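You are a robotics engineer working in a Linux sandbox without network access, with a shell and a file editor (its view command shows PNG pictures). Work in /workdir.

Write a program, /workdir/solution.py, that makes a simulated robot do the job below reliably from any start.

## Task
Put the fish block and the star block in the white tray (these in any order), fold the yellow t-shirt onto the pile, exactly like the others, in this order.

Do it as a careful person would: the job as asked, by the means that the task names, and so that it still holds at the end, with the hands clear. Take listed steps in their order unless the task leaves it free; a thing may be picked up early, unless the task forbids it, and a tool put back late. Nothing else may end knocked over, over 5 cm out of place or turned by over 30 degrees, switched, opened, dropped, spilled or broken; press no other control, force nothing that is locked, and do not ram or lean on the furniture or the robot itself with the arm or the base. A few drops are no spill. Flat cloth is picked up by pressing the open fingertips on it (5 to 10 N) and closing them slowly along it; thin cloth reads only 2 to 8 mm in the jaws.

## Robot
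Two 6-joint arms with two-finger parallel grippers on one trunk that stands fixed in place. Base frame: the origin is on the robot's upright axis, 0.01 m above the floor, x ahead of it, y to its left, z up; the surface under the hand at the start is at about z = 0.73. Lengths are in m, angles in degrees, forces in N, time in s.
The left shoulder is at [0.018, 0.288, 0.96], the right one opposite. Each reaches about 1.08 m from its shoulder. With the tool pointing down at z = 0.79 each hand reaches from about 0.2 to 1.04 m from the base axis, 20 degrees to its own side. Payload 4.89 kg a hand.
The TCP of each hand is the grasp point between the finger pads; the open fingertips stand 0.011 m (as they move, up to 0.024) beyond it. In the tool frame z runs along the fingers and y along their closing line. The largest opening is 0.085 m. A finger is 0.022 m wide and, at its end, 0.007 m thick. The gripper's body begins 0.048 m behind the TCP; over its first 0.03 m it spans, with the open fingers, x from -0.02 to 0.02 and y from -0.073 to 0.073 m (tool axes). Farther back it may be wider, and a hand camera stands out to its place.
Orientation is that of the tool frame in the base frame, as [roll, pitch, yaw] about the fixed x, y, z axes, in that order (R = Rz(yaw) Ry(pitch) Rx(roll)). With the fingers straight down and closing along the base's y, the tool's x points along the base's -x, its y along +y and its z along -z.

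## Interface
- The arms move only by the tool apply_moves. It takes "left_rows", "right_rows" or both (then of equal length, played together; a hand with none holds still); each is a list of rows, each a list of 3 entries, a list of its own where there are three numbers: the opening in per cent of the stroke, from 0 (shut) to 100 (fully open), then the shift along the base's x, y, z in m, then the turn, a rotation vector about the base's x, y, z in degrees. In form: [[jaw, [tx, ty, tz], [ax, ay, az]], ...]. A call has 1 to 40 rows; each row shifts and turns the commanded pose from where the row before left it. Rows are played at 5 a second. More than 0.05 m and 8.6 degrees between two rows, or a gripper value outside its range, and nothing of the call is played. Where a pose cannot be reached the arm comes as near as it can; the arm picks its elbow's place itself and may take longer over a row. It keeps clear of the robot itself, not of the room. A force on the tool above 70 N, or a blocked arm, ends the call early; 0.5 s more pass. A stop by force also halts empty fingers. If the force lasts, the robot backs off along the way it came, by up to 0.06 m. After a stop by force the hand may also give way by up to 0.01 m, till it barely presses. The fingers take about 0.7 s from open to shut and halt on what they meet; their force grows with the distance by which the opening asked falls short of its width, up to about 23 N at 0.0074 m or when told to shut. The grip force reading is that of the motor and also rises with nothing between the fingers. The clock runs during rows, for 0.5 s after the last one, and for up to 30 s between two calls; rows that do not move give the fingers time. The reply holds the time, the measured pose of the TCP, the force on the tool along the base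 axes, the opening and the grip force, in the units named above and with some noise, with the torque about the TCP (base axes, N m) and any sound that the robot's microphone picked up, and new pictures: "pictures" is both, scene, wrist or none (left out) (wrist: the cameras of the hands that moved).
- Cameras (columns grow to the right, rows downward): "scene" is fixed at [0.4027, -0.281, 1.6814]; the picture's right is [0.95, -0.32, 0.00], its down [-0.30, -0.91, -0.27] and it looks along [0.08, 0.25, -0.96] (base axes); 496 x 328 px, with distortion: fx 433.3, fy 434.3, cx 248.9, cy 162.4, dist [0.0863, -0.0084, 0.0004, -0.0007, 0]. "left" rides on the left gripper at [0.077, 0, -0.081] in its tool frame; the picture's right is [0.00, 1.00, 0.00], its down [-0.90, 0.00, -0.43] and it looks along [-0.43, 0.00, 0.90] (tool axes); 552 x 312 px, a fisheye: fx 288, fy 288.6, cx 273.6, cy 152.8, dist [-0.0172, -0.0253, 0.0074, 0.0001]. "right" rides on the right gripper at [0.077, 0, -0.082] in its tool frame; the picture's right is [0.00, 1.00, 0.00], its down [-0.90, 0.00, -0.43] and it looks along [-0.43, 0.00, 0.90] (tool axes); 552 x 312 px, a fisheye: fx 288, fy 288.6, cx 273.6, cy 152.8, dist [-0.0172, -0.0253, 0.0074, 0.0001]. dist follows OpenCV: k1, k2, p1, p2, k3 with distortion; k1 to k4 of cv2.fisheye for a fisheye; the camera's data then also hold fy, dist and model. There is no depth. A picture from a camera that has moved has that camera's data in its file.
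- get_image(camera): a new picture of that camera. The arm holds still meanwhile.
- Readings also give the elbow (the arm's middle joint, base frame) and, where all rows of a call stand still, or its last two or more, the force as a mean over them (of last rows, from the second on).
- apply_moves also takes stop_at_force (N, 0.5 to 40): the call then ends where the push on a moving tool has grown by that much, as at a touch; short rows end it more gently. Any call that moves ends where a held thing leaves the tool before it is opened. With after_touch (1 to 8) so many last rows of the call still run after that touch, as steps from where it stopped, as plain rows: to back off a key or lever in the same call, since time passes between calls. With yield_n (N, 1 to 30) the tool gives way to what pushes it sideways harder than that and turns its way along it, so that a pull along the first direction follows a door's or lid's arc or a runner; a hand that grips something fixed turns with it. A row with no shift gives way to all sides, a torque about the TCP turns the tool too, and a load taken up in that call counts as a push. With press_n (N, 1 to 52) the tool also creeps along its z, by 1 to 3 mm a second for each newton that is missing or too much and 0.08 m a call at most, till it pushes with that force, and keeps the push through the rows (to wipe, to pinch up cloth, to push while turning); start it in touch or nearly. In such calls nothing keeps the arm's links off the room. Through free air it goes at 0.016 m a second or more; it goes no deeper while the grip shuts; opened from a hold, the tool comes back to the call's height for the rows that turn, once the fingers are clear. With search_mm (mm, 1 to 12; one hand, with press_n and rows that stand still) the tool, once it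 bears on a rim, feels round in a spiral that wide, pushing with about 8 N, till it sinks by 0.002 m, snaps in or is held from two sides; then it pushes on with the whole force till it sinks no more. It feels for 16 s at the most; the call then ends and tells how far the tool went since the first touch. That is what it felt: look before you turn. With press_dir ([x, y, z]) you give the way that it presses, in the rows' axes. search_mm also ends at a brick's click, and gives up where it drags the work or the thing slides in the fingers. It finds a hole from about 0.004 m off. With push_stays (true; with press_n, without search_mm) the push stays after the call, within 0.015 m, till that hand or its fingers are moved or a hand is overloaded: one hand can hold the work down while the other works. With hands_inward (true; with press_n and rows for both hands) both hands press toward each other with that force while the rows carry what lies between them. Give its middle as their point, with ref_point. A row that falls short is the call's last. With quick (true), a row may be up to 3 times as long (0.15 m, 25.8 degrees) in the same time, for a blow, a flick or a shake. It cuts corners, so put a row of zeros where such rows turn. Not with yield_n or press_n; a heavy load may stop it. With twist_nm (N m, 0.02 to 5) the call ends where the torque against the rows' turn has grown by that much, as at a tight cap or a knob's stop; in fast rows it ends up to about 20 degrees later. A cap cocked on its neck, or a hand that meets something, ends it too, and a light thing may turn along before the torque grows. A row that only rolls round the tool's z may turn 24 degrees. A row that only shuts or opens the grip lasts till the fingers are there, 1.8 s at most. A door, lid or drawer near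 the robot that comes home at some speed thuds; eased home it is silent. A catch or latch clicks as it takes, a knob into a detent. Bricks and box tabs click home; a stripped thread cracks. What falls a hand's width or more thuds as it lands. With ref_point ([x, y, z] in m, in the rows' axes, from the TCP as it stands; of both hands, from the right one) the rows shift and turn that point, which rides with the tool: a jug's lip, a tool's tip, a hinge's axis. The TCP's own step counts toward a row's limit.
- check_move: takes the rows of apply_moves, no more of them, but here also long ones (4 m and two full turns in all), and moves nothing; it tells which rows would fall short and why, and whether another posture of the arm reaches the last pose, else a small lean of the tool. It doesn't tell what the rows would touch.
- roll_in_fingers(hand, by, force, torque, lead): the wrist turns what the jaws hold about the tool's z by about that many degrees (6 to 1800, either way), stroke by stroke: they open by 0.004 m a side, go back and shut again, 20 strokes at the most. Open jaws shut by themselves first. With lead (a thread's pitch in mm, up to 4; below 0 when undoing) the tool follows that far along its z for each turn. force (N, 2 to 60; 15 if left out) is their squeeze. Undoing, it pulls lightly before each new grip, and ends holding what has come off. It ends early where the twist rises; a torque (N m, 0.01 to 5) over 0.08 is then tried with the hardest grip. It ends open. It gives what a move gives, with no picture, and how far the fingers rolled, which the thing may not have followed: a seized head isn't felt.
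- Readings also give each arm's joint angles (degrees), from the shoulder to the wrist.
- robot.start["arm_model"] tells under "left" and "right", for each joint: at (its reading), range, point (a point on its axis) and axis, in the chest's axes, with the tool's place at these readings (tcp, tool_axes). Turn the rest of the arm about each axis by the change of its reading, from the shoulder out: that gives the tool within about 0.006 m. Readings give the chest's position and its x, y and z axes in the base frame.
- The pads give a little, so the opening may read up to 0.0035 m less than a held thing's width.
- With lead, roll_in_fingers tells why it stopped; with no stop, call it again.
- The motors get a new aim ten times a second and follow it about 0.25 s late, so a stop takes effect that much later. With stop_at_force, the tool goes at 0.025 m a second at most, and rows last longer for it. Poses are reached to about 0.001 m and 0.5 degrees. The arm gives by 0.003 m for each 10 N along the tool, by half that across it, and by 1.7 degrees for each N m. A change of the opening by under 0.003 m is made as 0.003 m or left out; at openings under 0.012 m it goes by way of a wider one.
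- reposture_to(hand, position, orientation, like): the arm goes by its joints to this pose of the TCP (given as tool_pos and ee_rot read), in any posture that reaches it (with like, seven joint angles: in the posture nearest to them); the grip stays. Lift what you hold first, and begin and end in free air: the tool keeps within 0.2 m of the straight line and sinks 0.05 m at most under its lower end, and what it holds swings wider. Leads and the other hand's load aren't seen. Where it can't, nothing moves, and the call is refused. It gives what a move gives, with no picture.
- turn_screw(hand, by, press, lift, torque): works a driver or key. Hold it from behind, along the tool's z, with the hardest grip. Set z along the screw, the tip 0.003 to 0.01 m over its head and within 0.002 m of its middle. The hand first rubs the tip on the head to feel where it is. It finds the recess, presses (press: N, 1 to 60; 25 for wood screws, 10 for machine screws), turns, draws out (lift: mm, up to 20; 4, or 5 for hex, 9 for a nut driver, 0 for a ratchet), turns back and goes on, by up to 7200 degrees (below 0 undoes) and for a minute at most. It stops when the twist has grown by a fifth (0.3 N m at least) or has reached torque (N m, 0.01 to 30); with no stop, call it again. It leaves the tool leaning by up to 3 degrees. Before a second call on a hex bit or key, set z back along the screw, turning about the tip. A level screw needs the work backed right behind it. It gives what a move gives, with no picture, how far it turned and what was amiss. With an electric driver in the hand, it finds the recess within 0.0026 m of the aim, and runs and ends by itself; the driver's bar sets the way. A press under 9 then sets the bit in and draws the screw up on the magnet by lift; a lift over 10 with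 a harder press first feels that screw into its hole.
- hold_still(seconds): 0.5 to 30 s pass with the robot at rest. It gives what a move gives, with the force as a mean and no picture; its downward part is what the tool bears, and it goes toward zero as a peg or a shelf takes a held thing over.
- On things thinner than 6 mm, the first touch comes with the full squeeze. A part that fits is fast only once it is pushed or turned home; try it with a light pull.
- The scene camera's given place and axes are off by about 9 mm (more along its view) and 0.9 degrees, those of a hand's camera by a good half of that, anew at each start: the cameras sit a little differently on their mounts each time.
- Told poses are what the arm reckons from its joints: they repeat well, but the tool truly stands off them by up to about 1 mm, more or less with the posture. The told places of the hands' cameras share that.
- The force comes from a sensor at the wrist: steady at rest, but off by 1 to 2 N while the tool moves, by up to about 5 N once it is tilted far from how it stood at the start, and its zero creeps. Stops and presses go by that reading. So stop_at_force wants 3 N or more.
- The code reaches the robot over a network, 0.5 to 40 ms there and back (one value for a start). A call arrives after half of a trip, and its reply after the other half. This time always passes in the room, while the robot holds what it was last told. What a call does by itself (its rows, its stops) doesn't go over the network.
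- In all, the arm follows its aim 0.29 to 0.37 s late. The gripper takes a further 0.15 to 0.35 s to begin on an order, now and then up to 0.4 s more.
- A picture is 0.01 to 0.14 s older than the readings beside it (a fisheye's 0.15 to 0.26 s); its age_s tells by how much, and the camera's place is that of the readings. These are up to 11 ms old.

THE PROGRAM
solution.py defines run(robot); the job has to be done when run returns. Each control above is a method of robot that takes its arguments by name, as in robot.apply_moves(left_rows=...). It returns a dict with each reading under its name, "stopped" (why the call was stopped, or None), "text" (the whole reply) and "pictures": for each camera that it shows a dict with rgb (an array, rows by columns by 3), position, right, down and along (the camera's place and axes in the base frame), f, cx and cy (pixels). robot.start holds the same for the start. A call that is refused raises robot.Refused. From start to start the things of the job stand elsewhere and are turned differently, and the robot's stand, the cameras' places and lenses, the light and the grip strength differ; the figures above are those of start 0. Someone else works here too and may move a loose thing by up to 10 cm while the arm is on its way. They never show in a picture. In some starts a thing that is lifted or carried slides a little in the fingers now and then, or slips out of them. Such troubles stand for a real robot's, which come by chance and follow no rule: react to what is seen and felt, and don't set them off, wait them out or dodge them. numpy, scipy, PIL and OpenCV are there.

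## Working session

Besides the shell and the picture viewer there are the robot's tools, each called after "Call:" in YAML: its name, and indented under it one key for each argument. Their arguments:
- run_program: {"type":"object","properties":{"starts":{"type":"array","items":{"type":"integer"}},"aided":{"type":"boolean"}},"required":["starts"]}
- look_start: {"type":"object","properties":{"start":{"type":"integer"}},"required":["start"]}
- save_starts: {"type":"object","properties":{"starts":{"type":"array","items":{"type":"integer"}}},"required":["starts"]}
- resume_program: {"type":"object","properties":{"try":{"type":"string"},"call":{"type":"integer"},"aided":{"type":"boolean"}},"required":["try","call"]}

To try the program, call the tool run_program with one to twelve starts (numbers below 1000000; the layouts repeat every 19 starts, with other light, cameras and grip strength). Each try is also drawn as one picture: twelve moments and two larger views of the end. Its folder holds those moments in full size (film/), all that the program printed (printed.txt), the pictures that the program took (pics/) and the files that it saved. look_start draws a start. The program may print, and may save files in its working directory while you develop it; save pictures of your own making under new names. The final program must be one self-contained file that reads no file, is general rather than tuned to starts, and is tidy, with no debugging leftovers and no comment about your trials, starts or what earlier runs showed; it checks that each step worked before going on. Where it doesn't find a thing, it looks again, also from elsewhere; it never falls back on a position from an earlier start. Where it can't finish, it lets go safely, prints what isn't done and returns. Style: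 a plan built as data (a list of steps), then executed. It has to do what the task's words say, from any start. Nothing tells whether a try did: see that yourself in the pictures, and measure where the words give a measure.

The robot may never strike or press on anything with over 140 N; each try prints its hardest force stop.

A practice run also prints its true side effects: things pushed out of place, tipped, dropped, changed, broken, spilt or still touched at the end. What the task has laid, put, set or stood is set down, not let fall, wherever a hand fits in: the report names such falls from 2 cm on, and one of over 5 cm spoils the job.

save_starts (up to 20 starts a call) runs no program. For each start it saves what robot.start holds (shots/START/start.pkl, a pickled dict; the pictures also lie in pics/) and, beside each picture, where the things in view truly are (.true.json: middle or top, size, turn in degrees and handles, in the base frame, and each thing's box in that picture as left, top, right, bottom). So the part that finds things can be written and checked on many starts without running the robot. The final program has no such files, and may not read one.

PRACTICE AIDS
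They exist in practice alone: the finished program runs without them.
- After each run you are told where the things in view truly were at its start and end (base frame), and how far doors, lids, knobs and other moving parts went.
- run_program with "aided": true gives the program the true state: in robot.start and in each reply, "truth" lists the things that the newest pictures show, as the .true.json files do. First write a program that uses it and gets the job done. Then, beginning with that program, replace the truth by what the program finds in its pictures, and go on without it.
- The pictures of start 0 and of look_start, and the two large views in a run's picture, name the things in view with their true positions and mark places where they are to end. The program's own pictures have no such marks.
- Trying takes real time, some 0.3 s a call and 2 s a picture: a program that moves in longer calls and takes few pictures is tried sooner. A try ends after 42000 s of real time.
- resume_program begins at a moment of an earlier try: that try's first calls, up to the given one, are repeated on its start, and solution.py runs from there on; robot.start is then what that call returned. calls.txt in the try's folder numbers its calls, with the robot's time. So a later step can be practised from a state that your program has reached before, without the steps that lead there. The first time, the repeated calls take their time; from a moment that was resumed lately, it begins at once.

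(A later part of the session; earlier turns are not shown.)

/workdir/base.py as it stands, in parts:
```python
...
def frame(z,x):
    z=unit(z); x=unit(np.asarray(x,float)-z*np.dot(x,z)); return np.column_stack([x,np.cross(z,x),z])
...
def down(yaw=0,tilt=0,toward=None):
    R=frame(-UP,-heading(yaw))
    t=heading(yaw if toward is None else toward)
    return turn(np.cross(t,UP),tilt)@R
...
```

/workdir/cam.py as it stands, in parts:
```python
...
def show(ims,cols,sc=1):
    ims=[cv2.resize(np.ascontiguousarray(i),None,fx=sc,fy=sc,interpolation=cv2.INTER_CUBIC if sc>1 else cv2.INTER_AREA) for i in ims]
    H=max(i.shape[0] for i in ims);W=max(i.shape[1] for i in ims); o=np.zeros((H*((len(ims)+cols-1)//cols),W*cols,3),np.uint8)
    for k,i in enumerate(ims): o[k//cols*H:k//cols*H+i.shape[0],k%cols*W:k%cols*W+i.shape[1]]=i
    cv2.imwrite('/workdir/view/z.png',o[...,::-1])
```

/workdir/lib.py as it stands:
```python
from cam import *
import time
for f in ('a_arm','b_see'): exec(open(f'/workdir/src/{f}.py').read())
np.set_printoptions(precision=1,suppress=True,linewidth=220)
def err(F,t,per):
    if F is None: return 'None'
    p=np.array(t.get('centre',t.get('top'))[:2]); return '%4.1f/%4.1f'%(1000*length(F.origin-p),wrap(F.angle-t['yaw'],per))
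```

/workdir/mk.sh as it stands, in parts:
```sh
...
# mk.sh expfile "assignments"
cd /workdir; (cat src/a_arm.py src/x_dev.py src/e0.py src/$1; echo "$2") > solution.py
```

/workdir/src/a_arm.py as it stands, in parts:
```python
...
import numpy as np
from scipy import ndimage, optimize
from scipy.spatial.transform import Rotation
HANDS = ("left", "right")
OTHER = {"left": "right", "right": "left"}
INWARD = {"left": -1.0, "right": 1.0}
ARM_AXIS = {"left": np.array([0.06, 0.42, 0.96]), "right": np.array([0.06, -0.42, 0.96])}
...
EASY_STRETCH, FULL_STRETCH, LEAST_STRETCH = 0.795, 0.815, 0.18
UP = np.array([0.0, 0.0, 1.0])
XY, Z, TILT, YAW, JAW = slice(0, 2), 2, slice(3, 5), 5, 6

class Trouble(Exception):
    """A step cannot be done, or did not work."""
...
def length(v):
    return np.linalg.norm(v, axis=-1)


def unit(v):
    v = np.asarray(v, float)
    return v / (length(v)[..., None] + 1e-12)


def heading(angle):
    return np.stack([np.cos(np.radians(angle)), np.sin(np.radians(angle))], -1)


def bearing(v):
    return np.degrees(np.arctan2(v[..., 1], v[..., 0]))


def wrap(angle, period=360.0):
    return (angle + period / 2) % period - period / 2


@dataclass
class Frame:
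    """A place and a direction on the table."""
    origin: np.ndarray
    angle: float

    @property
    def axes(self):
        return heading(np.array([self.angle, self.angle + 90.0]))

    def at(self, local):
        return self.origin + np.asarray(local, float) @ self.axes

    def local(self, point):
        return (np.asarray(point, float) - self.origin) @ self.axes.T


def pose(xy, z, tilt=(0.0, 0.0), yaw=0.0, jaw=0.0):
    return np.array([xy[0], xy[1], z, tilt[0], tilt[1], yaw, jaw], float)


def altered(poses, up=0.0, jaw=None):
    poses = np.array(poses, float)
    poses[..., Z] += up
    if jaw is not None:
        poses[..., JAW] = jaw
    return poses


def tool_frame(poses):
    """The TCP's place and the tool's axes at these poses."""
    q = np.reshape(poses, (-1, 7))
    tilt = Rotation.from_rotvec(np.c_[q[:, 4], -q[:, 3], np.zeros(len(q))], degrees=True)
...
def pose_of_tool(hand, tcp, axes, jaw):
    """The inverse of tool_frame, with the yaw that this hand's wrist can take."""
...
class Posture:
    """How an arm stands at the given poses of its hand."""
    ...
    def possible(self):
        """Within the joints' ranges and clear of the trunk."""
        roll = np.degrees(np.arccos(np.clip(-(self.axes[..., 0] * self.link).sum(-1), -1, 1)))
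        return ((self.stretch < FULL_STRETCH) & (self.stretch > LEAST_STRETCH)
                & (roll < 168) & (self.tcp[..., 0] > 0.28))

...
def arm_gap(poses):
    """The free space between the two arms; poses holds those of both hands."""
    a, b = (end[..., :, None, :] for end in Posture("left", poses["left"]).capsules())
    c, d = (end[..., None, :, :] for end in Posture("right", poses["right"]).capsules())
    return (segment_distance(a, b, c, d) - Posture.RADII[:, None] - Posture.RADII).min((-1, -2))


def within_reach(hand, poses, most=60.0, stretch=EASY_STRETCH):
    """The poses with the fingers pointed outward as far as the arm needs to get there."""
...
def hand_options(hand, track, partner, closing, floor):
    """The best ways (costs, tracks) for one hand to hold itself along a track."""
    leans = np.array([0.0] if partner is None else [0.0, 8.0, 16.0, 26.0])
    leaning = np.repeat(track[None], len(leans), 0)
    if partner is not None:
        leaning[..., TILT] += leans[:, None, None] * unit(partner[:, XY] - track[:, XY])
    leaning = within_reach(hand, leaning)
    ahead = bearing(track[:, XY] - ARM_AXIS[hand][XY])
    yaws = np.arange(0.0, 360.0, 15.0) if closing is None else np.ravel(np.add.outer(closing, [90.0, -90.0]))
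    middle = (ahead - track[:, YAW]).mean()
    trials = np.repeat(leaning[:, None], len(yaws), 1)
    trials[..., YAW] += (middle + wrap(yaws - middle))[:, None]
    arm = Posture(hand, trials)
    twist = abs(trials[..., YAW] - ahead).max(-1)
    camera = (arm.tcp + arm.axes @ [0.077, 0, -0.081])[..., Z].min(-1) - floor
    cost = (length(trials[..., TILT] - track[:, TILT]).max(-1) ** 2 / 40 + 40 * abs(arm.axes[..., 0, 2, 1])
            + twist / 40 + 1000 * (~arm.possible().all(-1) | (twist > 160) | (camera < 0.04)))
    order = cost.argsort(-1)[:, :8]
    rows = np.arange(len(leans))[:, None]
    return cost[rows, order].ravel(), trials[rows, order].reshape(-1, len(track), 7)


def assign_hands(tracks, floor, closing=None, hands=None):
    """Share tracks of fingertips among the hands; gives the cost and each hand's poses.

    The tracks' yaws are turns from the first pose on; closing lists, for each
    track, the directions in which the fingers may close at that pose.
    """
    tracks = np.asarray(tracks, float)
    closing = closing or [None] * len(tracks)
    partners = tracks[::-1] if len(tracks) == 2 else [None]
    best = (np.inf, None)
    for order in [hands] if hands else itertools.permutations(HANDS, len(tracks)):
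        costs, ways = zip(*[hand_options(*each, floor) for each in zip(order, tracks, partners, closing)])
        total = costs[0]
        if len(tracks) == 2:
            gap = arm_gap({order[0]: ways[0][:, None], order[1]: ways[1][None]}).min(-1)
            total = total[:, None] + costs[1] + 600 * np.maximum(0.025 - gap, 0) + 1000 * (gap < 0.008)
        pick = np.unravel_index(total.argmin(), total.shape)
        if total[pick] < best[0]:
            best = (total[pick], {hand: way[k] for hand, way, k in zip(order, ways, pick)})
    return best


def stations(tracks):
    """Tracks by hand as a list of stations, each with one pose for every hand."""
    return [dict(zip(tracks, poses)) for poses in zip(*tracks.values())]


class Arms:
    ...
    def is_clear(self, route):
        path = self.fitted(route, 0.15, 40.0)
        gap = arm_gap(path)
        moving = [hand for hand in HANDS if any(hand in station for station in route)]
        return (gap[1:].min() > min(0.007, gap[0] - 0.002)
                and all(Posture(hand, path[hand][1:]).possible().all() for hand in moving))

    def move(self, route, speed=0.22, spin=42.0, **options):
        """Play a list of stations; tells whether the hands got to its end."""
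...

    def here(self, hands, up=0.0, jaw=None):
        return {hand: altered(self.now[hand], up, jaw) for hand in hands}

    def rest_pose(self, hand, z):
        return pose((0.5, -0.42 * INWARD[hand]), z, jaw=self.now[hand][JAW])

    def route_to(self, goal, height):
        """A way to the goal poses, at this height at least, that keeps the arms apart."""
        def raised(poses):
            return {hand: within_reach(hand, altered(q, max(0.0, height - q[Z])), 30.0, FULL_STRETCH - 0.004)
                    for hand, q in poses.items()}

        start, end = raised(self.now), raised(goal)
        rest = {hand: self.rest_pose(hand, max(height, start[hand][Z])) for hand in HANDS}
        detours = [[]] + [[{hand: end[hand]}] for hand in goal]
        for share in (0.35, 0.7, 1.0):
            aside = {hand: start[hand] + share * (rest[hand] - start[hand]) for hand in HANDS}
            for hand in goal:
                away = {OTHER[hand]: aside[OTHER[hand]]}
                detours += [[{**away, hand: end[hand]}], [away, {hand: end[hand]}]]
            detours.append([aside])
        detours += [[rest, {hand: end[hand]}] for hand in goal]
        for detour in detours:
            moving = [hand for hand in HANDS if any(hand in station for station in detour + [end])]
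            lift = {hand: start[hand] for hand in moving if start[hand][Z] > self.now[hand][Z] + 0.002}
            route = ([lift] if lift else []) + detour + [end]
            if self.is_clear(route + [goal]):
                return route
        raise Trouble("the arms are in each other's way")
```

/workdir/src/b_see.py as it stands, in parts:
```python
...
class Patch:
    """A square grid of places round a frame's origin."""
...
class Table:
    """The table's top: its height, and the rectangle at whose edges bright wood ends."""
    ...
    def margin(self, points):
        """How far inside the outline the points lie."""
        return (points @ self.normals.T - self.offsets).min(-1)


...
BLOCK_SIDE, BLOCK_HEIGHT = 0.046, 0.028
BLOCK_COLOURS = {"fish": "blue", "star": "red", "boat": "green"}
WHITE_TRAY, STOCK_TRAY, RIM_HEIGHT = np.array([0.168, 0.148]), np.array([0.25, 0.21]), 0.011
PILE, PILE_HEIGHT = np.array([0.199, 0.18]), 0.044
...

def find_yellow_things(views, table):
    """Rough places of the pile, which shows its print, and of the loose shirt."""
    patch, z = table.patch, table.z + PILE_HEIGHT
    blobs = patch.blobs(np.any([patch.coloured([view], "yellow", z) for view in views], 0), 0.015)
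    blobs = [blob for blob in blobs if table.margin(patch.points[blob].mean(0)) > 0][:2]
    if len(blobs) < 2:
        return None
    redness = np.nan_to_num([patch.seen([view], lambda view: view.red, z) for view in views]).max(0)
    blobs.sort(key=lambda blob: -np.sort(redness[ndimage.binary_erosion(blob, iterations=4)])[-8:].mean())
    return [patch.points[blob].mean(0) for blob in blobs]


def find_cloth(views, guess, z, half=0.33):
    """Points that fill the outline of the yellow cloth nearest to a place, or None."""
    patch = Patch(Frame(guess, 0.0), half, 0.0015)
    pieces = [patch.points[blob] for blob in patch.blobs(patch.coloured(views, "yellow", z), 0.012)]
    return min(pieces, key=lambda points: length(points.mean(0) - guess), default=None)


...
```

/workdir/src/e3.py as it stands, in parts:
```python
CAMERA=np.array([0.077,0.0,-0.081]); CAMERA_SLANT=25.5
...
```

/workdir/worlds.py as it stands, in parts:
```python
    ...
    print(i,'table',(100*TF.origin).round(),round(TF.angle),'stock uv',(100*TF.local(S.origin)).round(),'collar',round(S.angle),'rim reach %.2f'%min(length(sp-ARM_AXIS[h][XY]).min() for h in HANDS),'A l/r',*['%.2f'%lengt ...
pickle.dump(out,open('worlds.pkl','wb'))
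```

```bash
cd /workdir; python - <<'E'
s=open('src/a_arm.py').read()
a=s.index('@dataclass\nclass Frame'); b=s.index('def pose(xy')
s=s[:a]+'''@dataclass
class Frame:
    """A place and a direction on the table, or an array of them."""
    origin: np.ndarray
    angle: float

    @property
    def axes(self):
        return heading(np.add.outer(self.angle, [0.0, 90.0]))

    @property
    def pivot(self):
        return self.origin[..., None, :] if np.ndim(self.angle) else self.origin

    def at(self, local):
        return self.pivot + np.asarray(local, float) @ self.axes

    def local(self, points):
        return (np.asarray(points, float) - self.pivot) @ np.swapaxes(self.axes, -1, -2)

    def outside(self, size, points):
        """How far the points lie outside a rectangle of this size round the frame."""
        return (abs(self.local(points)) - np.asarray(size) / 2).max(-1)


def rectangle(size, count=2):
    """Points along the edges of a rectangle round the origin, so many to an edge."""
    grid = np.array(list(itertools.product(np.linspace(-0.5, 0.5, count), repeat=2)))
    return grid[abs(grid).max(-1) == 0.5] * size


'''+s[b:]
s=s.replace('''    cost = (length(trials[..., TILT] - track[:, TILT]).max(-1) ** 2 / 40 + 40 * abs(arm.axes[..., 0, 2, 1])
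            + twist / 40 + 1000''','''    slant = length(trials[..., TILT] - track[:, TILT]) * np.where(track[:, Z] > floor + 0.15, 0.4, 1.0)
    cost = (slant[..., 0] ** 2 / 60 + slant.max(-1) ** 2 / 100 + 40 * abs(arm.axes[..., 0, 2, 1])
            + twist / 40 + 1000''')
a=s.index('def assign_hands'); b=s.index('def stations')
s=s[:a]+'''@dataclass
class Stroke:
    """Tracks of fingertips, one for each hand used, from taking hold to letting go.

    The tracks' yaws are turns from the first pose on; closing lists, for each
    track, the directions in which the fingers may close at that pose.
    """
    tracks: list
    closing: list
    speed: float = 0.12
    jaw: float = 45.0

    def assigned(self, floor, hands=None):
        """The cost of the best sharing among the hands, and each hand's poses."""
        tracks = np.asarray(self.tracks, float)
        partners = tracks[::-1] if len(tracks) == 2 else [None]
        best = (IMPOSSIBLE, None)
        for order in [hands] if hands else itertools.permutations(HANDS, len(tracks)):
            costs, ways = zip(*[hand_options(*each, floor) for each in zip(order, tracks, partners, self.closing)])
            if sum(cost.min() for cost in costs) >= best[0]:
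                continue
            total = costs[0]
            if len(tracks) == 2:
                gap = arm_gap({order[0]: ways[0][:, None], order[1]: ways[1][None]}).min(-1)
                total = total[:, None] + costs[1] + 600 * np.maximum(0.025 - gap, 0) + IMPOSSIBLE * (gap < 0.008)
            pick = np.unravel_index(total.argmin(), total.shape)
            if total[pick] < best[0]:
                best = (total[pick], {hand: way[k] for hand, way, k in zip(order, ways, pick)})
        return best


'''+s[b:]
s=s.replace("twist / 40 + 1000 *","twist / 40 + IMPOSSIBLE *")
s=s.replace("    yaws = np.arange(0.0, 360.0, 15.0) if closing is None else np.ravel(np.add.outer(closing, [90.0, -90.0]))","    yaws = np.ravel(np.add.outer(closing, [90.0, -90.0]))")
s=s.replace('''UP = np.array([0.0, 0.0, 1.0])
''','''CAMERA, CAMERA_SLANT = np.array([0.077, 0.0, -0.081]), 25.5
IMPOSSIBLE = 1000.0
UP = np.array([0.0, 0.0, 1.0])
''')
s=s.replace("arm.axes @ [0.077, 0, -0.081]","arm.axes @ CAMERA")
s=s.replace('''def stations(tracks):''','''def viewing_poses(hand, now, target, height, aims, twists):
    """The cost and the poses from which a hand's camera sees the target from as nearly above as it can.

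    aims: how far below the picture's middle the target lies at each pose, in degrees.
    """
    out = target[XY] - ARM_AXIS[hand][XY]
    yaws = sorted(bearing(out) + np.array(twists), key=lambda yaw: 2 * abs(yaw - now[YAW]) + abs(yaw - bearing(out)))
    for back in (0.0, 0.03, -0.05, 0.06, -0.1, 0.1, 0.15, -0.15, 0.2, 0.26, 0.33, 0.4, 0.5, 0.65, 0.8):
        eye = target + np.r_[-back * unit(out), height]
        sight = unit(target - eye)
        for yaw in yaws:
            x = -np.r_[heading(yaw), 0.0]
            x = unit(x - sight * (x @ sight))
            nods = Rotation.from_rotvec(np.outer(CAMERA_SLANT + np.array(aims), [0, 1, 0]), degrees=True).as_matrix()
            poses = np.array([pose_of_tool(hand, eye - axes @ CAMERA, axes, 100.0)
                              for axes in np.column_stack([x, np.cross(sight, x), sight]) @ nods])
            arm = Posture(hand, poses)
            if arm.possible().all() and 0.24 < arm.stretch.min() and arm.stretch.max() < 0.805:
                return 5 * abs(back) + length(out), poses
    return IMPOSSIBLE, []


def stations(tracks):''')
a=s.index('    def here(self')
s=s[:a]+'''    def here(self, hands, up=0.0, jaw=None):
        return {hand: altered(self.now[hand], up, jaw) for hand in hands}

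    def pinch(self, hands):
        """Press the open fingertips on the cloth and shut them along it."""
        shut = {}
        for hand in hands:
            tcp, axes = tool_frame(self.now[hand])
            shut[hand] = pose_of_tool(hand, tcp + 0.0002 * axes[:, 0], axes, 0.0)
        self.move([{**self.here(hands), "rows": 2}, shut, {"rows": 2}], press_n=7)

    def let_go(self, hands, jaw, up):
        opened, raised = self.here(hands, 0.001, jaw), self.here(hands, up, jaw)
        for _ in range(3):
            if self.move([opened, {"rows": 3}, raised]):
                return

    def rest_pose(self, hand, z, out=0.7):
        return pose((0.45, -out * INWARD[hand]), z, jaw=self.now[hand][JAW])

    def go(self, goal, height, speed=0.5, wait=0):
        """Travel to the goal poses by a way that is this high at least; speed is that of the last stretch."""
        route = self.route_to(goal, height) + [{**goal, "speed": speed}] + [{}] * wait
        if not self.move(route, 0.5, 100.0):
            raise Trouble("an arm was held up on its way")

    def route_to(self, goal, height):
        """A way to above the goal poses that keeps the arms apart."""
        def raised(poses):
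            return {hand: within_reach(hand, altered(q, max(0.0, height - q[Z])), 30.0, FULL_STRETCH - 0.004)
                    for hand, q in poses.items()}

        start, end = raised(self.now), raised(goal)
        detours = [[]] + [[{hand: end[hand]}] for hand in goal]
        for share, out in itertools.product((0.3, 0.6, 1.0), (0.4, 0.7)):
            aside = {hand: q + share * (self.rest_pose(hand, q[Z], out) - q) for hand, q in start.items()}
            for hand in goal:
                away = {OTHER[hand]: aside[OTHER[hand]]}
                detours += [[{**away, hand: end[hand]}], [away, {hand: end[hand]}]]
            detours += [[aside]] + [[aside, {hand: end[hand]}] for hand in goal]
        for detour in detours:
            moving = [hand for hand in HANDS if any(hand in station for station in detour + [end])]
            lift = {hand: start[hand] for hand in moving if start[hand][Z] > self.now[hand][Z] + 0.002}
            route = ([lift] if lift else []) + detour + [end]
            if self.is_clear(route + [goal]):
                return route
        raise Trouble("the arms are in each other's way")
'''
open('src/a_arm.py','w').write(s)

s=open('src/b_see.py').read()
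s=s.replace('''def find_yellow_things''','''# ---------------------------------------------------------------- the shirts

SHIRT_LENGTH, SHIRT_WIDTH = 0.375, 0.286
HEAP_RADII = 0.001 * np.array([101, 86, 77, 70, 68, 70, 73, 85, 106, 107, 103, 103, 99, 81, 80, 81, 76, 73,
                               85, 100, 102, 97, 91, 78, 71, 76, 86, 84, 98, 106, 99, 90, 76, 87, 96, 104])
HEAP_CUFFS = np.array([[0.0115, 0.098], [0.0335, -0.092]])


def find_yellow_things''')
s+='''

def find_cuffs(points):
    """Where to take a crumpled shirt by its sleeves; in an unfamiliar heap, at its farthest tips."""
    middle = points.mean(0)
    sectors = np.bincount(np.round(bearing(points - middle) / 10).astype(int) % 36, minlength=36)
    radii = CLOTH_STEP * np.sqrt(sectors * 36 / np.pi)
    spokes = np.arange(0, 360, 10)
    misfits = [abs(np.interp(spokes - turn, spokes, HEAP_RADII, period=360) - radii).mean() for turn in range(360)]
    if min(misfits) < 0.007:
        return Frame(middle, np.argmin(misfits)).at(HEAP_CUFFS)
    spans = points @ heading(spokes).T
    widest = spans[:, np.ptp(spans, axis=0).argmax()]
    return np.array([points[widest > widest.max() - 0.018].mean(0), points[widest < widest.min() + 0.018].mean(0)])


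class Cloth:
    """The outline of cloth that lies flat, in a frame at the middle of its near end."""

    def __init__(self, points, angle, guides=(0.5, 0.5)):
        """guides: how much the left and the right edge count in squaring the frame with the cloth."""
        self.points = points
        self.area = len(points) * CLOTH_STEP ** 2
        self.set_frame(Frame(points.mean(0), angle))
        for _ in range(3):
            along = np.linspace(0.03, self.length - 0.03, 15)
            edges = np.array([[self.edge(each, side) for side in (1, -1)] for each in along])
            slope = stats.theilslopes(edges @ guides, along)[0]
            middle = np.median(edges.mean(-1) - slope * along)
            self.set_frame(Frame(self.frame.at([0.0, middle]), self.frame.angle + np.degrees(np.arctan(slope))))

    def set_frame(self, frame):
        first, last = np.percentile(frame.local(self.points)[:, 0], [0.1, 99.5])
        self.frame, self.length = Frame(frame.at([first, 0.0]), frame.angle), last - first
        self.local = self.frame.local(self.points)

    def extreme(self, axis, where, side):
        off = abs(self.local[:, 1 - axis] - where)
        return side * (side * self.local[off < off.min() + 0.003, axis]).max()

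    def edge(self, along, side):
        """How far across the left (side 1) or the right edge (side -1) lies."""
        return self.extreme(1, along, side)

    def end(self, across, side):
        """How far along the far (side 1) or the near end (side -1) lies."""
        return self.extreme(0, across, side)

    def width(self, along):
        return self.edge(along, 1) - self.edge(along, -1)

    def far_corner(self, side):
        return self.local[(self.local @ [1.3, side]).argmax()]
'''
s=s.replace("patch = Patch(Frame(guess, 0.0), half, 0.0015)","patch = Patch(Frame(guess, 0.0), half, CLOTH_STEP)").replace("SHIRT_LENGTH, SHIRT_WIDTH = 0.375, 0.286","SHIRT_LENGTH, SHIRT_WIDTH, CLOTH_STEP = 0.375, 0.286, 0.0015")
open('src/b_see.py','w').write(s)
E
sed -i 's/from scipy import ndimage, optimize/from scipy import ndimage, optimize, stats/' src/a_arm.py
cat > src/c_plan.py <<'E'


# ---------------------------------------------------------------- strokes

FOLDED_WIDTH = 0.176
SLOTS = rectangle([0.086, 0.066])


def side_by_side(frame, z, across, path):
    """Parallel tracks at these distances across the frame, through (distance along it, height)."""
    return [[pose(frame.at([along, each]), z + up) for along, up in path] for each in across]


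def arch(start, end, z, rise, landing, roll=0.0):
    """A track that turns cloth over, the fingers pointing at the crease by roll degrees."""
    return [pose(start + (end - start) * (1 - np.cos(np.pi * share)) / 2,
                 z + landing * share + rise * length(end - start) / 2 * np.sin(np.pi * share),
                 unit(end - start) * roll * (1 - 2 * share))
            for share in np.linspace(0.0, 1.0, 7)]


def spreading(cuffs, work, z):
    """Lift the shirt by its cuffs, draw them apart and drape it face down."""
    start = Frame(cuffs.mean(0), bearing(cuffs[0] - cuffs[1]) - 90)
    turn, shift = wrap(work.angle - start.angle), work.at([0.32, 0.0]) - start.origin
    draping = side_by_side(work, z, (0.2125, -0.2125), [(0.32, 0.36), (0.32, 0.29), (0.18, 0.11), (0.04, 0.01)])
    tracks = []
    for side, cuff, drape in zip((1, -1), cuffs, np.array(draping)):
        inward = unit(start.origin - cuff)
        drape[:, YAW] = turn
        swing = [pose(Frame(start.origin + share * shift, start.angle + share * turn).at([0.0, side * half]),
                      z + 0.38, yaw=share * turn) for share, half in ((0.15, 0.16), (0.45, 0.18), (0.75, 0.19))]
        tracks.append([pose(cuff, z, 15 * inward), pose(cuff - 0.025 * inward, z + 0.25, 15 * inward), *swing, *drape])
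    return Stroke(tracks, start.angle + np.array([[45, 60, 75, 90], [135, 150, 165, 180]]), speed=0.22)


def shaking_out(corners, work, z):
    """Hang the shirt from the corners of its hem and drape it again, collar first."""
    path = [(0.15, 0.2), (-0.02, 0.39), (0.01, 0.33), (0.17, 0.12), (0.34, 0.012)]
    tracks = [[pose(corner, z)] + drape for corner, drape in zip(corners, side_by_side(work, z, (0.13, -0.13), path))]
    return Stroke(tracks, [work.angle + 90] * 2, speed=0.2)


def side_fold(cloth, side, crease, z):
    """Turn one side in, by sleeve and hem, along a crease this far from the middle.

    The pinch draws the cloth outward by half the opening, which the crease has to follow.
    """
    tracks = []
    for along in (0.1, cloth.far_corner(side)[0] - 0.018):
        hold = side * cloth.edge(min(along, cloth.length - 0.035), side) - 0.008
        ends = cloth.frame.at([[along, side * hold], [along, side * (2 * (crease + 0.016) - hold)]])
        tracks.append(arch(*ends, z, 0.9, 0.008))
    return Stroke(tracks, [cloth.frame.angle + 90] * 2)


def cross_fold(cloth, z):
    """Bring the shoulders over onto the hem."""
    tracks = []
    for side in (1, -1):
        along = 0.024, cloth.length - 0.024
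        ends = [[each, cloth.edge(np.clip(each, 0.05, cloth.length - 0.04), side) - side * 0.02] for each in along]
        tracks.append(arch(*cloth.frame.at(ends), z + 0.004, 0.75, 0.012, roll=25.0))
    return Stroke(tracks, [cloth.frame.angle + 90] * 2, speed=0.2)


def carrying(cloth, pile, z):
    """Lift the folded shirt by its crease, trail its collar onto the pile and lay the rest down behind it."""
    path = [(0.15, 0.03), (0.125, 0.1), (0.055, 0.11), (-0.01, 0.075), (-0.07, 0.016)]
    half = cloth.width(0.03) / 2 - 0.022
    tracks = np.array(side_by_side(pile, z + PILE_HEIGHT, (half, -half), path))
    tracks[..., TILT] = 15 * pile.axes[0]
    across = [cloth.edge(0.03, side) - side * 0.022 for side in (1, -1)]
    holds = [pose(cloth.frame.at([cloth.end(each, -1) + 0.012, each]), z + 0.004) for each in across]
    return Stroke([[hold, *track] for hold, track in zip(holds, tracks)], [cloth.frame.angle] * 2, speed=0.1, jaw=55.0)


def stowing(block, tray, others, z):
    """The hand's poses that take a block low over the rim to a free corner of the tray."""
    def room(points):
        return min(other.outside(BLOCK_SIDE, points).min() for other in others)

    def want(clearance, enough):
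        return max(0.0, enough - clearance) + (clearance < 0.002)

    options = []
    for slot, closing, quarter in itertools.product(tray.at(SLOTS), (block.angle, block.angle + 90), (0, 90, -90)):
        turn = wrap(tray.angle - closing, 90.0) + quarter
        taking = Frame(block.origin, closing).at(rectangle([0.082, 0.024], 3))
        leaving = Frame(slot, closing + turn).at(rectangle([0.072, 0.024], 3))
        on_table = tray.outside(WHITE_TRAY, taking).min() > 0.004
        cost = (2000 * want(room(slot + rectangle([0.046, 0.046], 3) @ tray.axes), 0.012)
                + 500 * (want(room(taking), 0.02) + want(room(leaving), 0.015))
                + 300 * max(0.0, 0.035 - room(np.linspace(block.origin, slot, 9)))
                + 20 * length(slot - block.origin) + abs(turn) / 50 + 4 * (not on_table))
        low = z + (0.006 if on_table else 0.014)
        floor = 0.0 if tray.outside(WHITE_TRAY, block.origin) < -0.02 else 0.004
        track = [pose(block.origin, low), pose(block.origin, low + 0.035), pose(slot, low + 0.035, yaw=turn),
                 pose(slot, low + floor, yaw=turn)]
        options += [(cost + effort, poses) for effort, poses in rigid_holds(np.array(track), closing, z)]
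    cost, poses = min(options, key=lambda option: option[0])
    if cost >= IMPOSSIBLE:
        raise Trouble("no hand can take the block to a free place in the tray")
    return poses


def rigid_holds(track, closing, z):
    """For each hand, the cost and the poses of moving a rigid thing, the fingers' slant to it kept."""
    for hand in HANDS:
        tilts = within_reach(hand, track, stretch=0.805)[:, TILT]
        worst = length(tilts).argmax()
        slanted = track.copy()
        slanted[:, TILT] = length(tilts[worst]) * heading(bearing(tilts[worst]) + track[:, YAW] - track[worst, YAW])
        cost, poses = Stroke([slanted], [closing]).assigned(z, [hand])
        yield cost + length(tilts[worst]) ** 2 / 40, poses


# ---------------------------------------------------------------- room on the table

WORK_SIZE, WORK_MIDDLE, DOCK_BEHIND_CREASE = np.array([0.43, 0.43]), 0.185, 0.15
WORK_OUTLINE = np.array([[along, side * across] for side in (1, -1) for along, across in
                         ((-0.1, 0.11), (0.04, 0.2), (0.14, 0.2), (0.26, 0.17), (0.39, 0.17), (0.39, 0.05))])
STOCK_GRIPS = [(end * 0.123, across, 0.0) for end in (1, -1) for across in (-0.078, 0.0, 0.078)]


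@dataclass
class Tray:
    """A tray: where it belongs, where it is, and the places (x, y, closing) where its rim can be gripped."""
    size: np.ndarray
    home: Frame
    frame: Frame
    grips: list

    def outline(self):
        return self.frame.at(rectangle(self.size, 6))


def free_grips(tray, blocks):
    """The places on the white tray's rim that have no block behind them."""
    (long, short), fractions = WHITE_TRAY / 2 - 0.002, (-0.6, -0.3, 0.0, 0.3, 0.6)
    grips = [grip for side in (1, -1) for each in fractions
             for grip in ((side * long, each * short, 0.0), (each * long, side * short, 90.0))]
    return [grip for grip in grips
            if all(block.outside(BLOCK_SIDE, tray.at(grip[:2])) > 0.024 for block in blocks)]


def arm_distances(points):
    return np.stack([length(points - ARM_AXIS[hand][XY]) for hand in HANDS], -1)


def tray_ways(table, tray, goal, obstacles):
    """Free ways for a tray to the goal, each as (cost, four rows of x, y, angle), the best first."""
    chance, count = np.random.default_rng(0), 1500
    start = np.r_[tray.frame.origin, tray.frame.angle]
    change = np.tile(np.r_[goal.origin - start[XY], wrap(goal.angle - start[2])], (count, 1, 1))
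    if abs(change[0, 0, 2]) > 130:
        change[1::2, 0, 2] -= 360 * np.sign(change[0, 0, 2])
    shares = np.tile(np.linspace(0.0, 1.0, 4)[:, None], (count, 1, 3))
    shares[2:, 1:3, 2] = np.sort(np.clip(chance.uniform(-1, 2, (count - 2, 2)), 0, 1))
    ways = start + shares * change
    ways[2:, 1:3, XY] += chance.normal(size=(count - 2, 2, 2)) * chance.uniform(0, 0.2, (count - 2, 1, 1))
    legs = np.diff(ways, axis=1)
    steps = ways[:, :-1, None] + np.linspace(0.0, 1.0, 8)[:, None] * legs[:, :, None]
    frames = Frame(steps[..., XY], steps[..., 2])
    room = np.minimum(frames.outside(tray.size, obstacles).min(-1),
                      table.margin(frames.at(rectangle(tray.size))).min(-1) + 0.01)
    grips = frames.at(np.array(tray.grips)[:, XY])
    reach = (arm_distances(grips) + (grips[..., :1] < 0.3)).max(2).min((-1, -2))
    travel, turn = length(legs[..., XY]), abs(legs[..., 2])
    costs = (travel + (travel + turn / 400) * 150 * np.maximum(0.04 - room, 0).mean(-1)
             + np.maximum(reach - 0.9, 0) * (turn / 10 + 3 * travel)).sum(-1)
    tightest = min(0.012, room[0, 0, 0] - 0.002, room[0, -1, -1] - 0.002)
    free = np.flatnonzero((room.min((1, 2)) > tightest) & (reach.max(-1) < 1.075))
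    return [(costs[k], ways[k]) for k in free[costs[free].argsort()[:6]]]


def along_way(way):
    """Frames at short steps along a way."""
    steps = np.concatenate([way[:1]] + [np.linspace(a, b, 7)[1:] for a, b in zip(way, way[1:])])
    return Frame(steps[:, XY], steps[:, 2])


def dragging(table, tray, goal, obstacles):
    """The hand's poses that slide a tray as far toward the goal as one grip on its rim allows."""
    for _, way in tray_ways(table, tray, goal, obstacles):
        for count in (4, 3, 2):
            frames, options = along_way(way[:count]), []
            for *place, closing in tray.grips:
                track = np.array([pose(point, table.z + 0.005, yaw=angle - way[0, 2])
                                  for point, angle in zip(frames.at([place])[:, 0], frames.angle)])
                options += rigid_holds(track, way[0, 2] + closing, table.z)
            cost, poses = min(options, key=lambda option: option[0])
            if cost < (IMPOSSIBLE if count == 2 or np.ptp(frames.angle) < 12 else 15):
                return poses
    raise Trouble("a tray is out of reach, or its way is not free")


def work_frames(table, stock):
    """Likely places for folding: on the table, off the pile, and in easy reach of both hands."""
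    places = np.stack(np.meshgrid(np.arange(0.3, 1.0, 0.02), np.arange(-0.7, 0.7, 0.02)), -1).reshape(-1, 2)
    holds = [((-0.05, 0.07), (-0.05, -0.07)), ((0.35, 0.07), (0.35, -0.07)),
             ((0.1, 0.18), (0.35, 0.14)), ((0.1, -0.18), (0.35, -0.14))]
    found = []
    for angle in np.arange(-180.0, 180.0, 15.0):
        frames = Frame(places, np.full(len(places), angle))
        outline = frames.at(WORK_OUTLINE)
        room = np.minimum(table.margin(outline), stock.frame.outside(stock.size, outline) - 0.02).min(-1)
        cost = 2 * np.maximum(0.05 - room, 0) + IMPOSSIBLE * (room < 0.015)
        for pair in map(frames.at, holds):
            strain = np.maximum(abs(arm_distances(pair) - 0.6) - 0.15, 0) ** 2
            cost += np.minimum(strain[:, 0, 0] + strain[:, 1, 1], strain[:, 0, 1] + strain[:, 1, 0])
            cost += IMPOSSIBLE * (pair[..., 0].min(-1) < 0.33)
        for _ in range(3):
            best = cost.argmin()
            found.append((cost[best], Frame(places[best], angle)))
            cost[length(places - places[best]) < 0.07] = IMPOSSIBLE
    return [frame for cost, frame in sorted(found, key=lambda each: each[0])[:45] if cost < IMPOSSIBLE]


def folding_effort(work, cuffs, z):
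    """How awkward all the strokes are for a shirt that lies just as planned."""
    def cloth(first, last, width):
        return Cloth(work.at(rectangle([last - first, width], 70) + [(first + last) / 2, 0.0]), work.angle)

    flat, dock = cloth(-0.01, 0.365, 0.33), dock_at(Frame(work.at([0.18, 0.0]), work.angle))
    effort = 0.0
    for stroke in (cross_fold(cloth(-0.01, 0.365, 0.17), z), carrying(cloth(0.18, 0.375, 0.17), dock, z),
                   side_fold(flat, 1, 0.088, z), side_fold(flat, -1, 0.088, z),
                   shaking_out(work.at([[0.3, 0.13], [0.3, -0.13]]), work, z), spreading(cuffs, work, z)):
        if effort < IMPOSSIBLE:
            effort += stroke.assigned(z)[0]
    return effort


def dock_at(crease):
    """Where the stock tray stands to take the folded shirt whose crease is at this frame."""
    return Frame(crease.at([-DOCK_BEHIND_CREASE, 0.0]), crease.angle)


def parking(table, white, busy, obstacles):
    """The cost and the frame of the nearest place that keeps the white tray off the busy points."""
    if white.frame.outside(white.size, busy).min() > 0.045:
        return 0.0, white.frame
    places = table.patch.points[::6, ::6].reshape(-1, 2)
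    places = places[(table.margin(places) > 0.09) & (places[:, 0] > 0.3)]
    frames = Frame(places, np.full(len(places), white.frame.angle))
    room = np.minimum(frames.outside(white.size, np.r_[busy, obstacles]).min(-1),
                      table.margin(frames.at(rectangle(white.size))).min(-1) + 0.02)
    costs = (length(places - white.frame.origin) + 15 * np.maximum(0.07 - room, 0) + IMPOSSIBLE * (room < 0.03)
             + 10 * np.maximum(arm_distances(places).min(-1) - 0.85, 0))
    for k in costs.argsort()[:4]:
        place = Frame(places[k], white.frame.angle)
        for cost, _ in tray_ways(table, white, place, obstacles):
            return 0.3 + costs[k] + cost, place
    return IMPOSSIBLE, None


def arrangement(table, white, stock, heap, cuffs):
    """The frame to fold the shirt in, and the place for the white tray meanwhile."""
    efforts = [(folding_effort(work, cuffs, table.z), work) for work in work_frames(table, stock)]
    best = (IMPOSSIBLE, None, None)
    for effort, work in sorted(efforts, key=lambda each: each[0])[:10]:
        if effort + 10 >= best[0]:
            break
        dock = dock_at(Frame(work.at([0.18, 0.0]), work.angle))
        ways = tray_ways(table, stock, dock, work.at(rectangle([0.2, 0.2], 5) + [0.28, 0.0]))
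        busy = [work.at(WORK_OUTLINE * [1.0, share]) for share in (1.0, 0.6, 0.2)]
        busy += [along_way(way).at(rectangle(stock.size, 3)).reshape(-1, 2) for _, way in ways[:1]]
        cost, place = parking(table, white, np.concatenate(busy), np.r_[heap, stock.outline()])
        total = effort + 20 * (cost + (ways[0][0] if ways else 20.0))
        if total < best[0]:
            best = (total, work, place)
    if best[1] is None:
        raise Trouble("there is no room on the table where both hands can fold")
    return best[1:]
E
sed -i "s/('a_arm','b_see')/('a_arm','b_see','c_plan')/" lib.py
cat > t4.py <<'E'
from lib import *
from multiprocessing import Pool
import sys
W=pickle.load(open('worlds.pkl','rb'))
def world(i,z=.74):
    w={n:Frame(*v) for n,v in W[i].items()}; tb=Table.__new__(Table); tb.z=z; T=w['table']
    tb.patch=Patch(Frame(np.array([0.7, 0.0]), 0.0), 1.25, 0.005); tb.normals=heading(T.angle+np.arange(4)*90.); tb.offsets=tb.normals@T.origin-[0,0,1.2,.81]
    return w,tb
def px(p): return np.int32(np.round(np.stack([(1.0-p[...,1])/.0065,(1.5-p[...,0])/.0065],-1)))
def one(i):
    w,tb=world(i); t0=time.time(); im=np.full((215,307,3),255,'u1'); poly=lambda P,c:cv2.polylines(im,[cv2.convexHull(px(P))],True,c)
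    poly(w['table'].at(rectangle([1.2,.81])+[.6,.405]),(0,0,0)); cv2.putText(im,str(i),(3,15),0,.6,(255,0,0),2); o=[i]
    white=Tray(WHITE_TRAY,w['white'],w['white'],[]); stock=Tray(STOCK_TRAY,w['stock'],w['stock'],STOCK_GRIPS); B={n:w[n] for n in BLOCK_COLOURS}
    heap=w['heap'].at(heading(np.arange(0,360,10))*HEAP_RADII[:,None]); cuffs=w['heap'].at(HEAP_CUFFS)
    for P in(heap,white.outline(),stock.outline()): poly(P,(120,120,120))
    try:
        for n in('fish','star'):
            (h,t),=stowing(B[n],white.frame,[B[m] for m in B if m!=n],tb.z).items(); B[n]=Frame(t[-1,XY],white.frame.angle)
        white.grips=free_grips(white.frame,B.values())
        work,park=arrangement(tb,white,stock,heap,cuffs); o+=[(100*work.origin).round(),work.angle,'effort %.0f'%folding_effort(work,cuffs,tb.z),'%.0fs'%(time.time()-t0)]
        poly(work.at(WORK_OUTLINE),(220,180,0)); poly(park.at(rectangle(WHITE_TRAY)),(0,0,255))
        def dr(tr,goal,obs,c):
            for k in range(5):
                if length(tr.frame.origin-goal.origin)<.003 and abs(wrap(tr.frame.angle-goal.angle))<1: break
                (h,t),=dragging(tb,tr,goal,obs).items(); g=tr.frame.local(t[0,XY]); a=tr.frame.angle+t[-1,YAW]-t[0,YAW]; tr.frame=Frame(Frame(t[-1,XY],a).at(-g),a)
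                cv2.polylines(im,[px(t)],False,c); o.append('%s%.0f/%.0f'%(h[0],length(t[0,TILT]),t[-1,YAW]-t[0,YAW]))
            o.append('|')
        dr(white,park,np.r_[heap,stock.outline()],(0,0,255)); dock=dock_at(Frame(work.at([.18,0]),work.angle)); poly(dock.at(rectangle(STOCK_TRAY)),(255,0,0))
        dr(stock,dock,np.r_[white.outline(),work.at(rectangle([.195,.176],5)+[.28,0])],(255,0,0)); dr(stock,stock.home,white.outline(),(0,180,0)); dr(white,white.home,stock.outline(),(0,200,200))
    except Trouble as e: o.append(str(e))
    return im,o
if __name__=='__main__':
    R=Pool(2).map(one,[int(a) for a in sys.argv[1:]] or list(W),1)
    for im,o in R: print(*o)
    show([r[0] for r in R],5)
E
time OMP_NUM_THREADS=1 python t4.py
```

```text
0 [ 80. -10.] -150.0 effort 71 7s r0/0 | r0/11 | r0/-11 | r0/0 |
1 [72. 32.] -75.0 effort 126 8s r0/0 | l0/-51 | l0/51 | r0/0 |
2 [84. -6.] 150.0 effort 81 9s l0/0 | r46/0 r0/-96 | r8/96 r42/0 | l0/0 |
3 there is no room on the table where both hands can fold
4 [52. 20.] -15.0 effort 61 10s l2/0 | l0/-4 | l0/4 | l4/0 |
5 [74.  4.] -165.0 effort 54 12s l0/0 | l0/-94 | l0/94 | l0/0 |
6 there is no room on the table where both hands can fold
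7 [ 80. -12.] -150.0 effort 78 6s l0/0 | r0/-20 | r0/20 | l0/0 |
8 [68. -6.] 105.0 effort 63 11s l0/0 | l5/153 | l0/207 | l0/0 |
9 [72. 32.] -75.0 effort 127 8s r0/0 | l0/-52 | l0/52 | r0/0 |
10 [54. 12.] -45.0 effort 123 9s l6/0 | l2/-7 | l0/7 | l8/0 |
11 [ 80. -14.] -150.0 effort 86 6s r0/0 | r0/28 | r0/-28 | r0/0 |
12 [68. -4.] 105.0 effort 62 12s l0/0 | l0/0 l0/153 | l0/-153 | l0/0 |
13 [82. -4.] -165.0 effort 47 12s l0/0 | r0/-17 | r0/17 | l0/0 |
14 [80. -6.] -150.0 effort 63 9s r0/0 | r0/2 | r0/-2 | r0/0 |
15 [82. -4.] 150.0 effort 69 11s l0/0 | r8/-94 | r6/94 | l0/0 |
16 [ 84. -12.] -165.0 effort 60 11s l0/0 | r0/-28 | r0/28 | l0/0 |
17 [72. 28.] -75.0 effort 112 9s r0/0 | l8/-4 | l4/4 | r0/0 |
18 [ 82. -12.] -165.0 effort 49 8s l0/0 | r0/-50 | r0/50 | l0/0 |
40 [66. 34.] -75.0 effort 92 9s l0/0 | l0/-51 | l0/51 | l0/0 |
48 [76. 34.] -75.0 effort 211 2s l0/0 | a tray is out of reach, or its way is not free
64 [80. 24.] 165.0 effort 104 5s l0/0 | l34/0 l0/-110 | l0/110 l30/0 | l0/0 |
72 [60. 28.] -90.0 effort 69 6s r0/0 | l0/-19 | l0/19 | r0/0 |
22 there is no room on the table where both hands can fold
29 [76. 22.] -90.0 effort 94 7s l0/0 | a tray is out of reach, or its way is not free
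real	1m46.965s
user	3m14.998s
sys	0m10.029s
```

View /workdir/view/z.png

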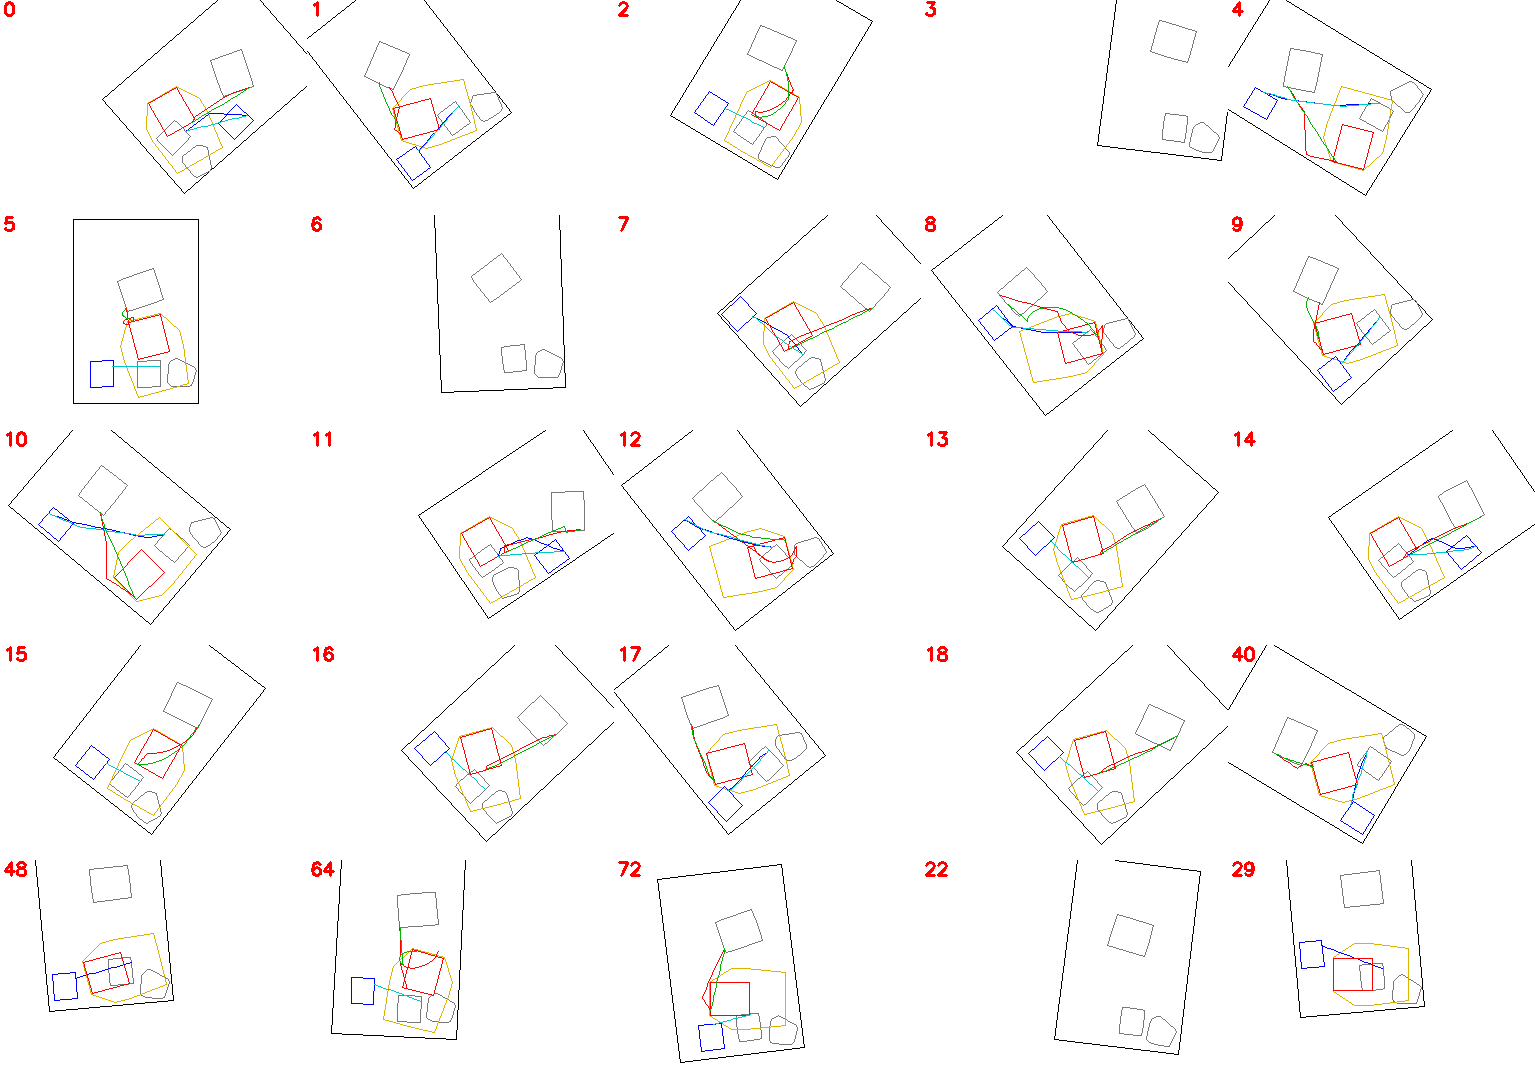

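```bash
cd /workdir; cat > t5.py <<'E'
from t4 import *
import lib
def brk(i):
    w,tb=world(i); stock=Tray(STOCK_TRAY,w['stock'],w['stock'],STOCK_GRIPS); cuffs=w['heap'].at(HEAP_CUFFS); o=[]; rec=[]; old=Stroke.assigned
    def f(s,z,h=None):
        c,t=old(s,z,h); rec.append('%4.0f(%2.0f,%2.0f)'%(c,max(length(v[0,TILT]) for v in t.values()),max(length(v[-1,TILT]) for v in t.values())) if t else '   X       '); return min(c,150),t
    Stroke.assigned=f; best={}
    for k,work in enumerate(work_frames(tb,stock)):
        rec.clear(); e=folding_effort(work,cuffs,tb.z)
        if e<best.get(work.angle,(1e9,))[0]: best[work.angle]=(e,'%d #%2d %s %4.0f'%(i,k,(100*work.origin).round(),work.angle)+' '.join(rec))
    Stroke.assigned=old
    return '\n'.join(v[1] for v in sorted(best.values())[:6])
print('cross carry side+ side- shake spread'); print(*Pool(2).map(brk,[int(a) for a in sys.argv[1:]],1),sep='\n')
E
OMP_NUM_THREADS=1 python t5.py 1 5 0 6
```

```text
cross carry side+ side- shake spread
1 # 0 [60. 34.]  -60  31(30,30)   10(16,22)   37(26, 8)    3( 0, 0)    4( 0, 0)   10(20, 0)
1 #30 [54. 28.]  -15  33(26,29)    3( 0,15)   49(32, 6)    2( 0, 0)    2( 0, 4)    9(20, 0)
1 # 6 [66. 38.]  -75  56(32,30)   18(16,29)   24(18, 0)    3( 0, 0)    5( 0, 0)   11(20, 0)
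1 # 4 [58. 32.]  -45  28(26,26)    8( 8,17)  104(51,16)    3( 0, 0)    4( 0, 0)   10(20, 0)
1 #19 [56. 30.]  -30  26(26,26)    5( 8,17)  128(58,28)    2( 0, 6)    3( 0, 0)   10(20, 0)
1 #24 [70.  8.]  105  32(26,27)   10(16,20)    3( 0, 0)   28(22, 8)    4( 0, 0)    X       
5 #15 [42. -2.]    0  22(26,26)    3( 0,15)    2( 0, 0)    2( 0, 0)    2( 0, 0)   11(15, 0)
5 #25 [46. -4.]   15  24(26,26)    3( 0,15)    2( 0, 0)    2( 0, 0)    2( 0, 0)   11(15, 0)
5 #40 [46. -8.]   30  24(26,26)    3( 0,15)    2( 0, 0)    3( 2, 0)    2( 0, 0)   11(15, 0)
5 #33 [46. 16.]  -45  24(26,26)    5( 8,17)    3( 0, 0)    2( 0, 0)    3( 0, 0)   10(15, 0)
5 #34 [ 46. -10.]   45  25(26,26)    4( 0,15)    2( 0, 0)    2( 0, 0)    3( 0, 0)   12(15, 0)
5 #19 [74.  4.] -165  22(26,26)    3( 0,15)    2( 0, 0)    2( 0, 0)    2( 0, 0)   22(23, 8)
0 # 0 [ 80. -10.] -150  22(26,26)    4( 0,14)   31(24,16)    2( 0, 0)    3( 0, 0)    9(15, 0)
0 # 2 [76. -8.] -135  23(26,26)    5( 8,15)   39(26, 0)    3( 0, 0)    4( 0, 0)    9(15, 0)
0 # 5 [ 86. -16.] -165  44(30,30)   12( 0,19)   17(16, 8)    2( 0, 0)    3( 0, 0)    9(15, 0)
0 # 9 [76. -6.] -120  24(26,26)    7( 8,17)   42(28, 9)    3( 0, 0)    4( 0, 0)    9(15, 0)
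0 #18 [ 84. -22.] -180  65(32,30)   18( 0,27)    3( 2, 0)    2( 0, 0)    3( 0, 0)   10(15, 0)
0 #41 [82.  6.] -105  45(25,36)   15( 8,18)   43(28, 2)    3( 0, 0)    7( 0, 0)   19(15,32)
6 #11 [80. -6.] -165  22(26,26)    4( 0,11)    2( 0, 0)    2( 0, 0)    2( 0, 0)    X       
6 #14 [ 50. -10.]    0  28(26,22)    3( 0,15)    2( 0, 4)    2( 0, 0)    2( 0, 0)    X       
6 #32 [ 50. -18.]   15  24(26,24)    3( 0,15)    2( 0, 0)   10(16,16)    2( 0, 0)    X       
6 # 2 [ 80. -14.] -180  35(27,30)    7( 0,15)    2( 0, 0)    2( 0, 0)    2( 0, 0)    X       
6 #21 [52. -8.]  -15  36(26,26)    3( 0,15)    5( 6, 0)    2( 0, 0)    3( 2,10)    X       
6 # 1 [ 60. -34.]   75  28(30,30)   12(16,22)    3( 0, 0)    5( 2, 0)    4( 0, 0)    X       
```

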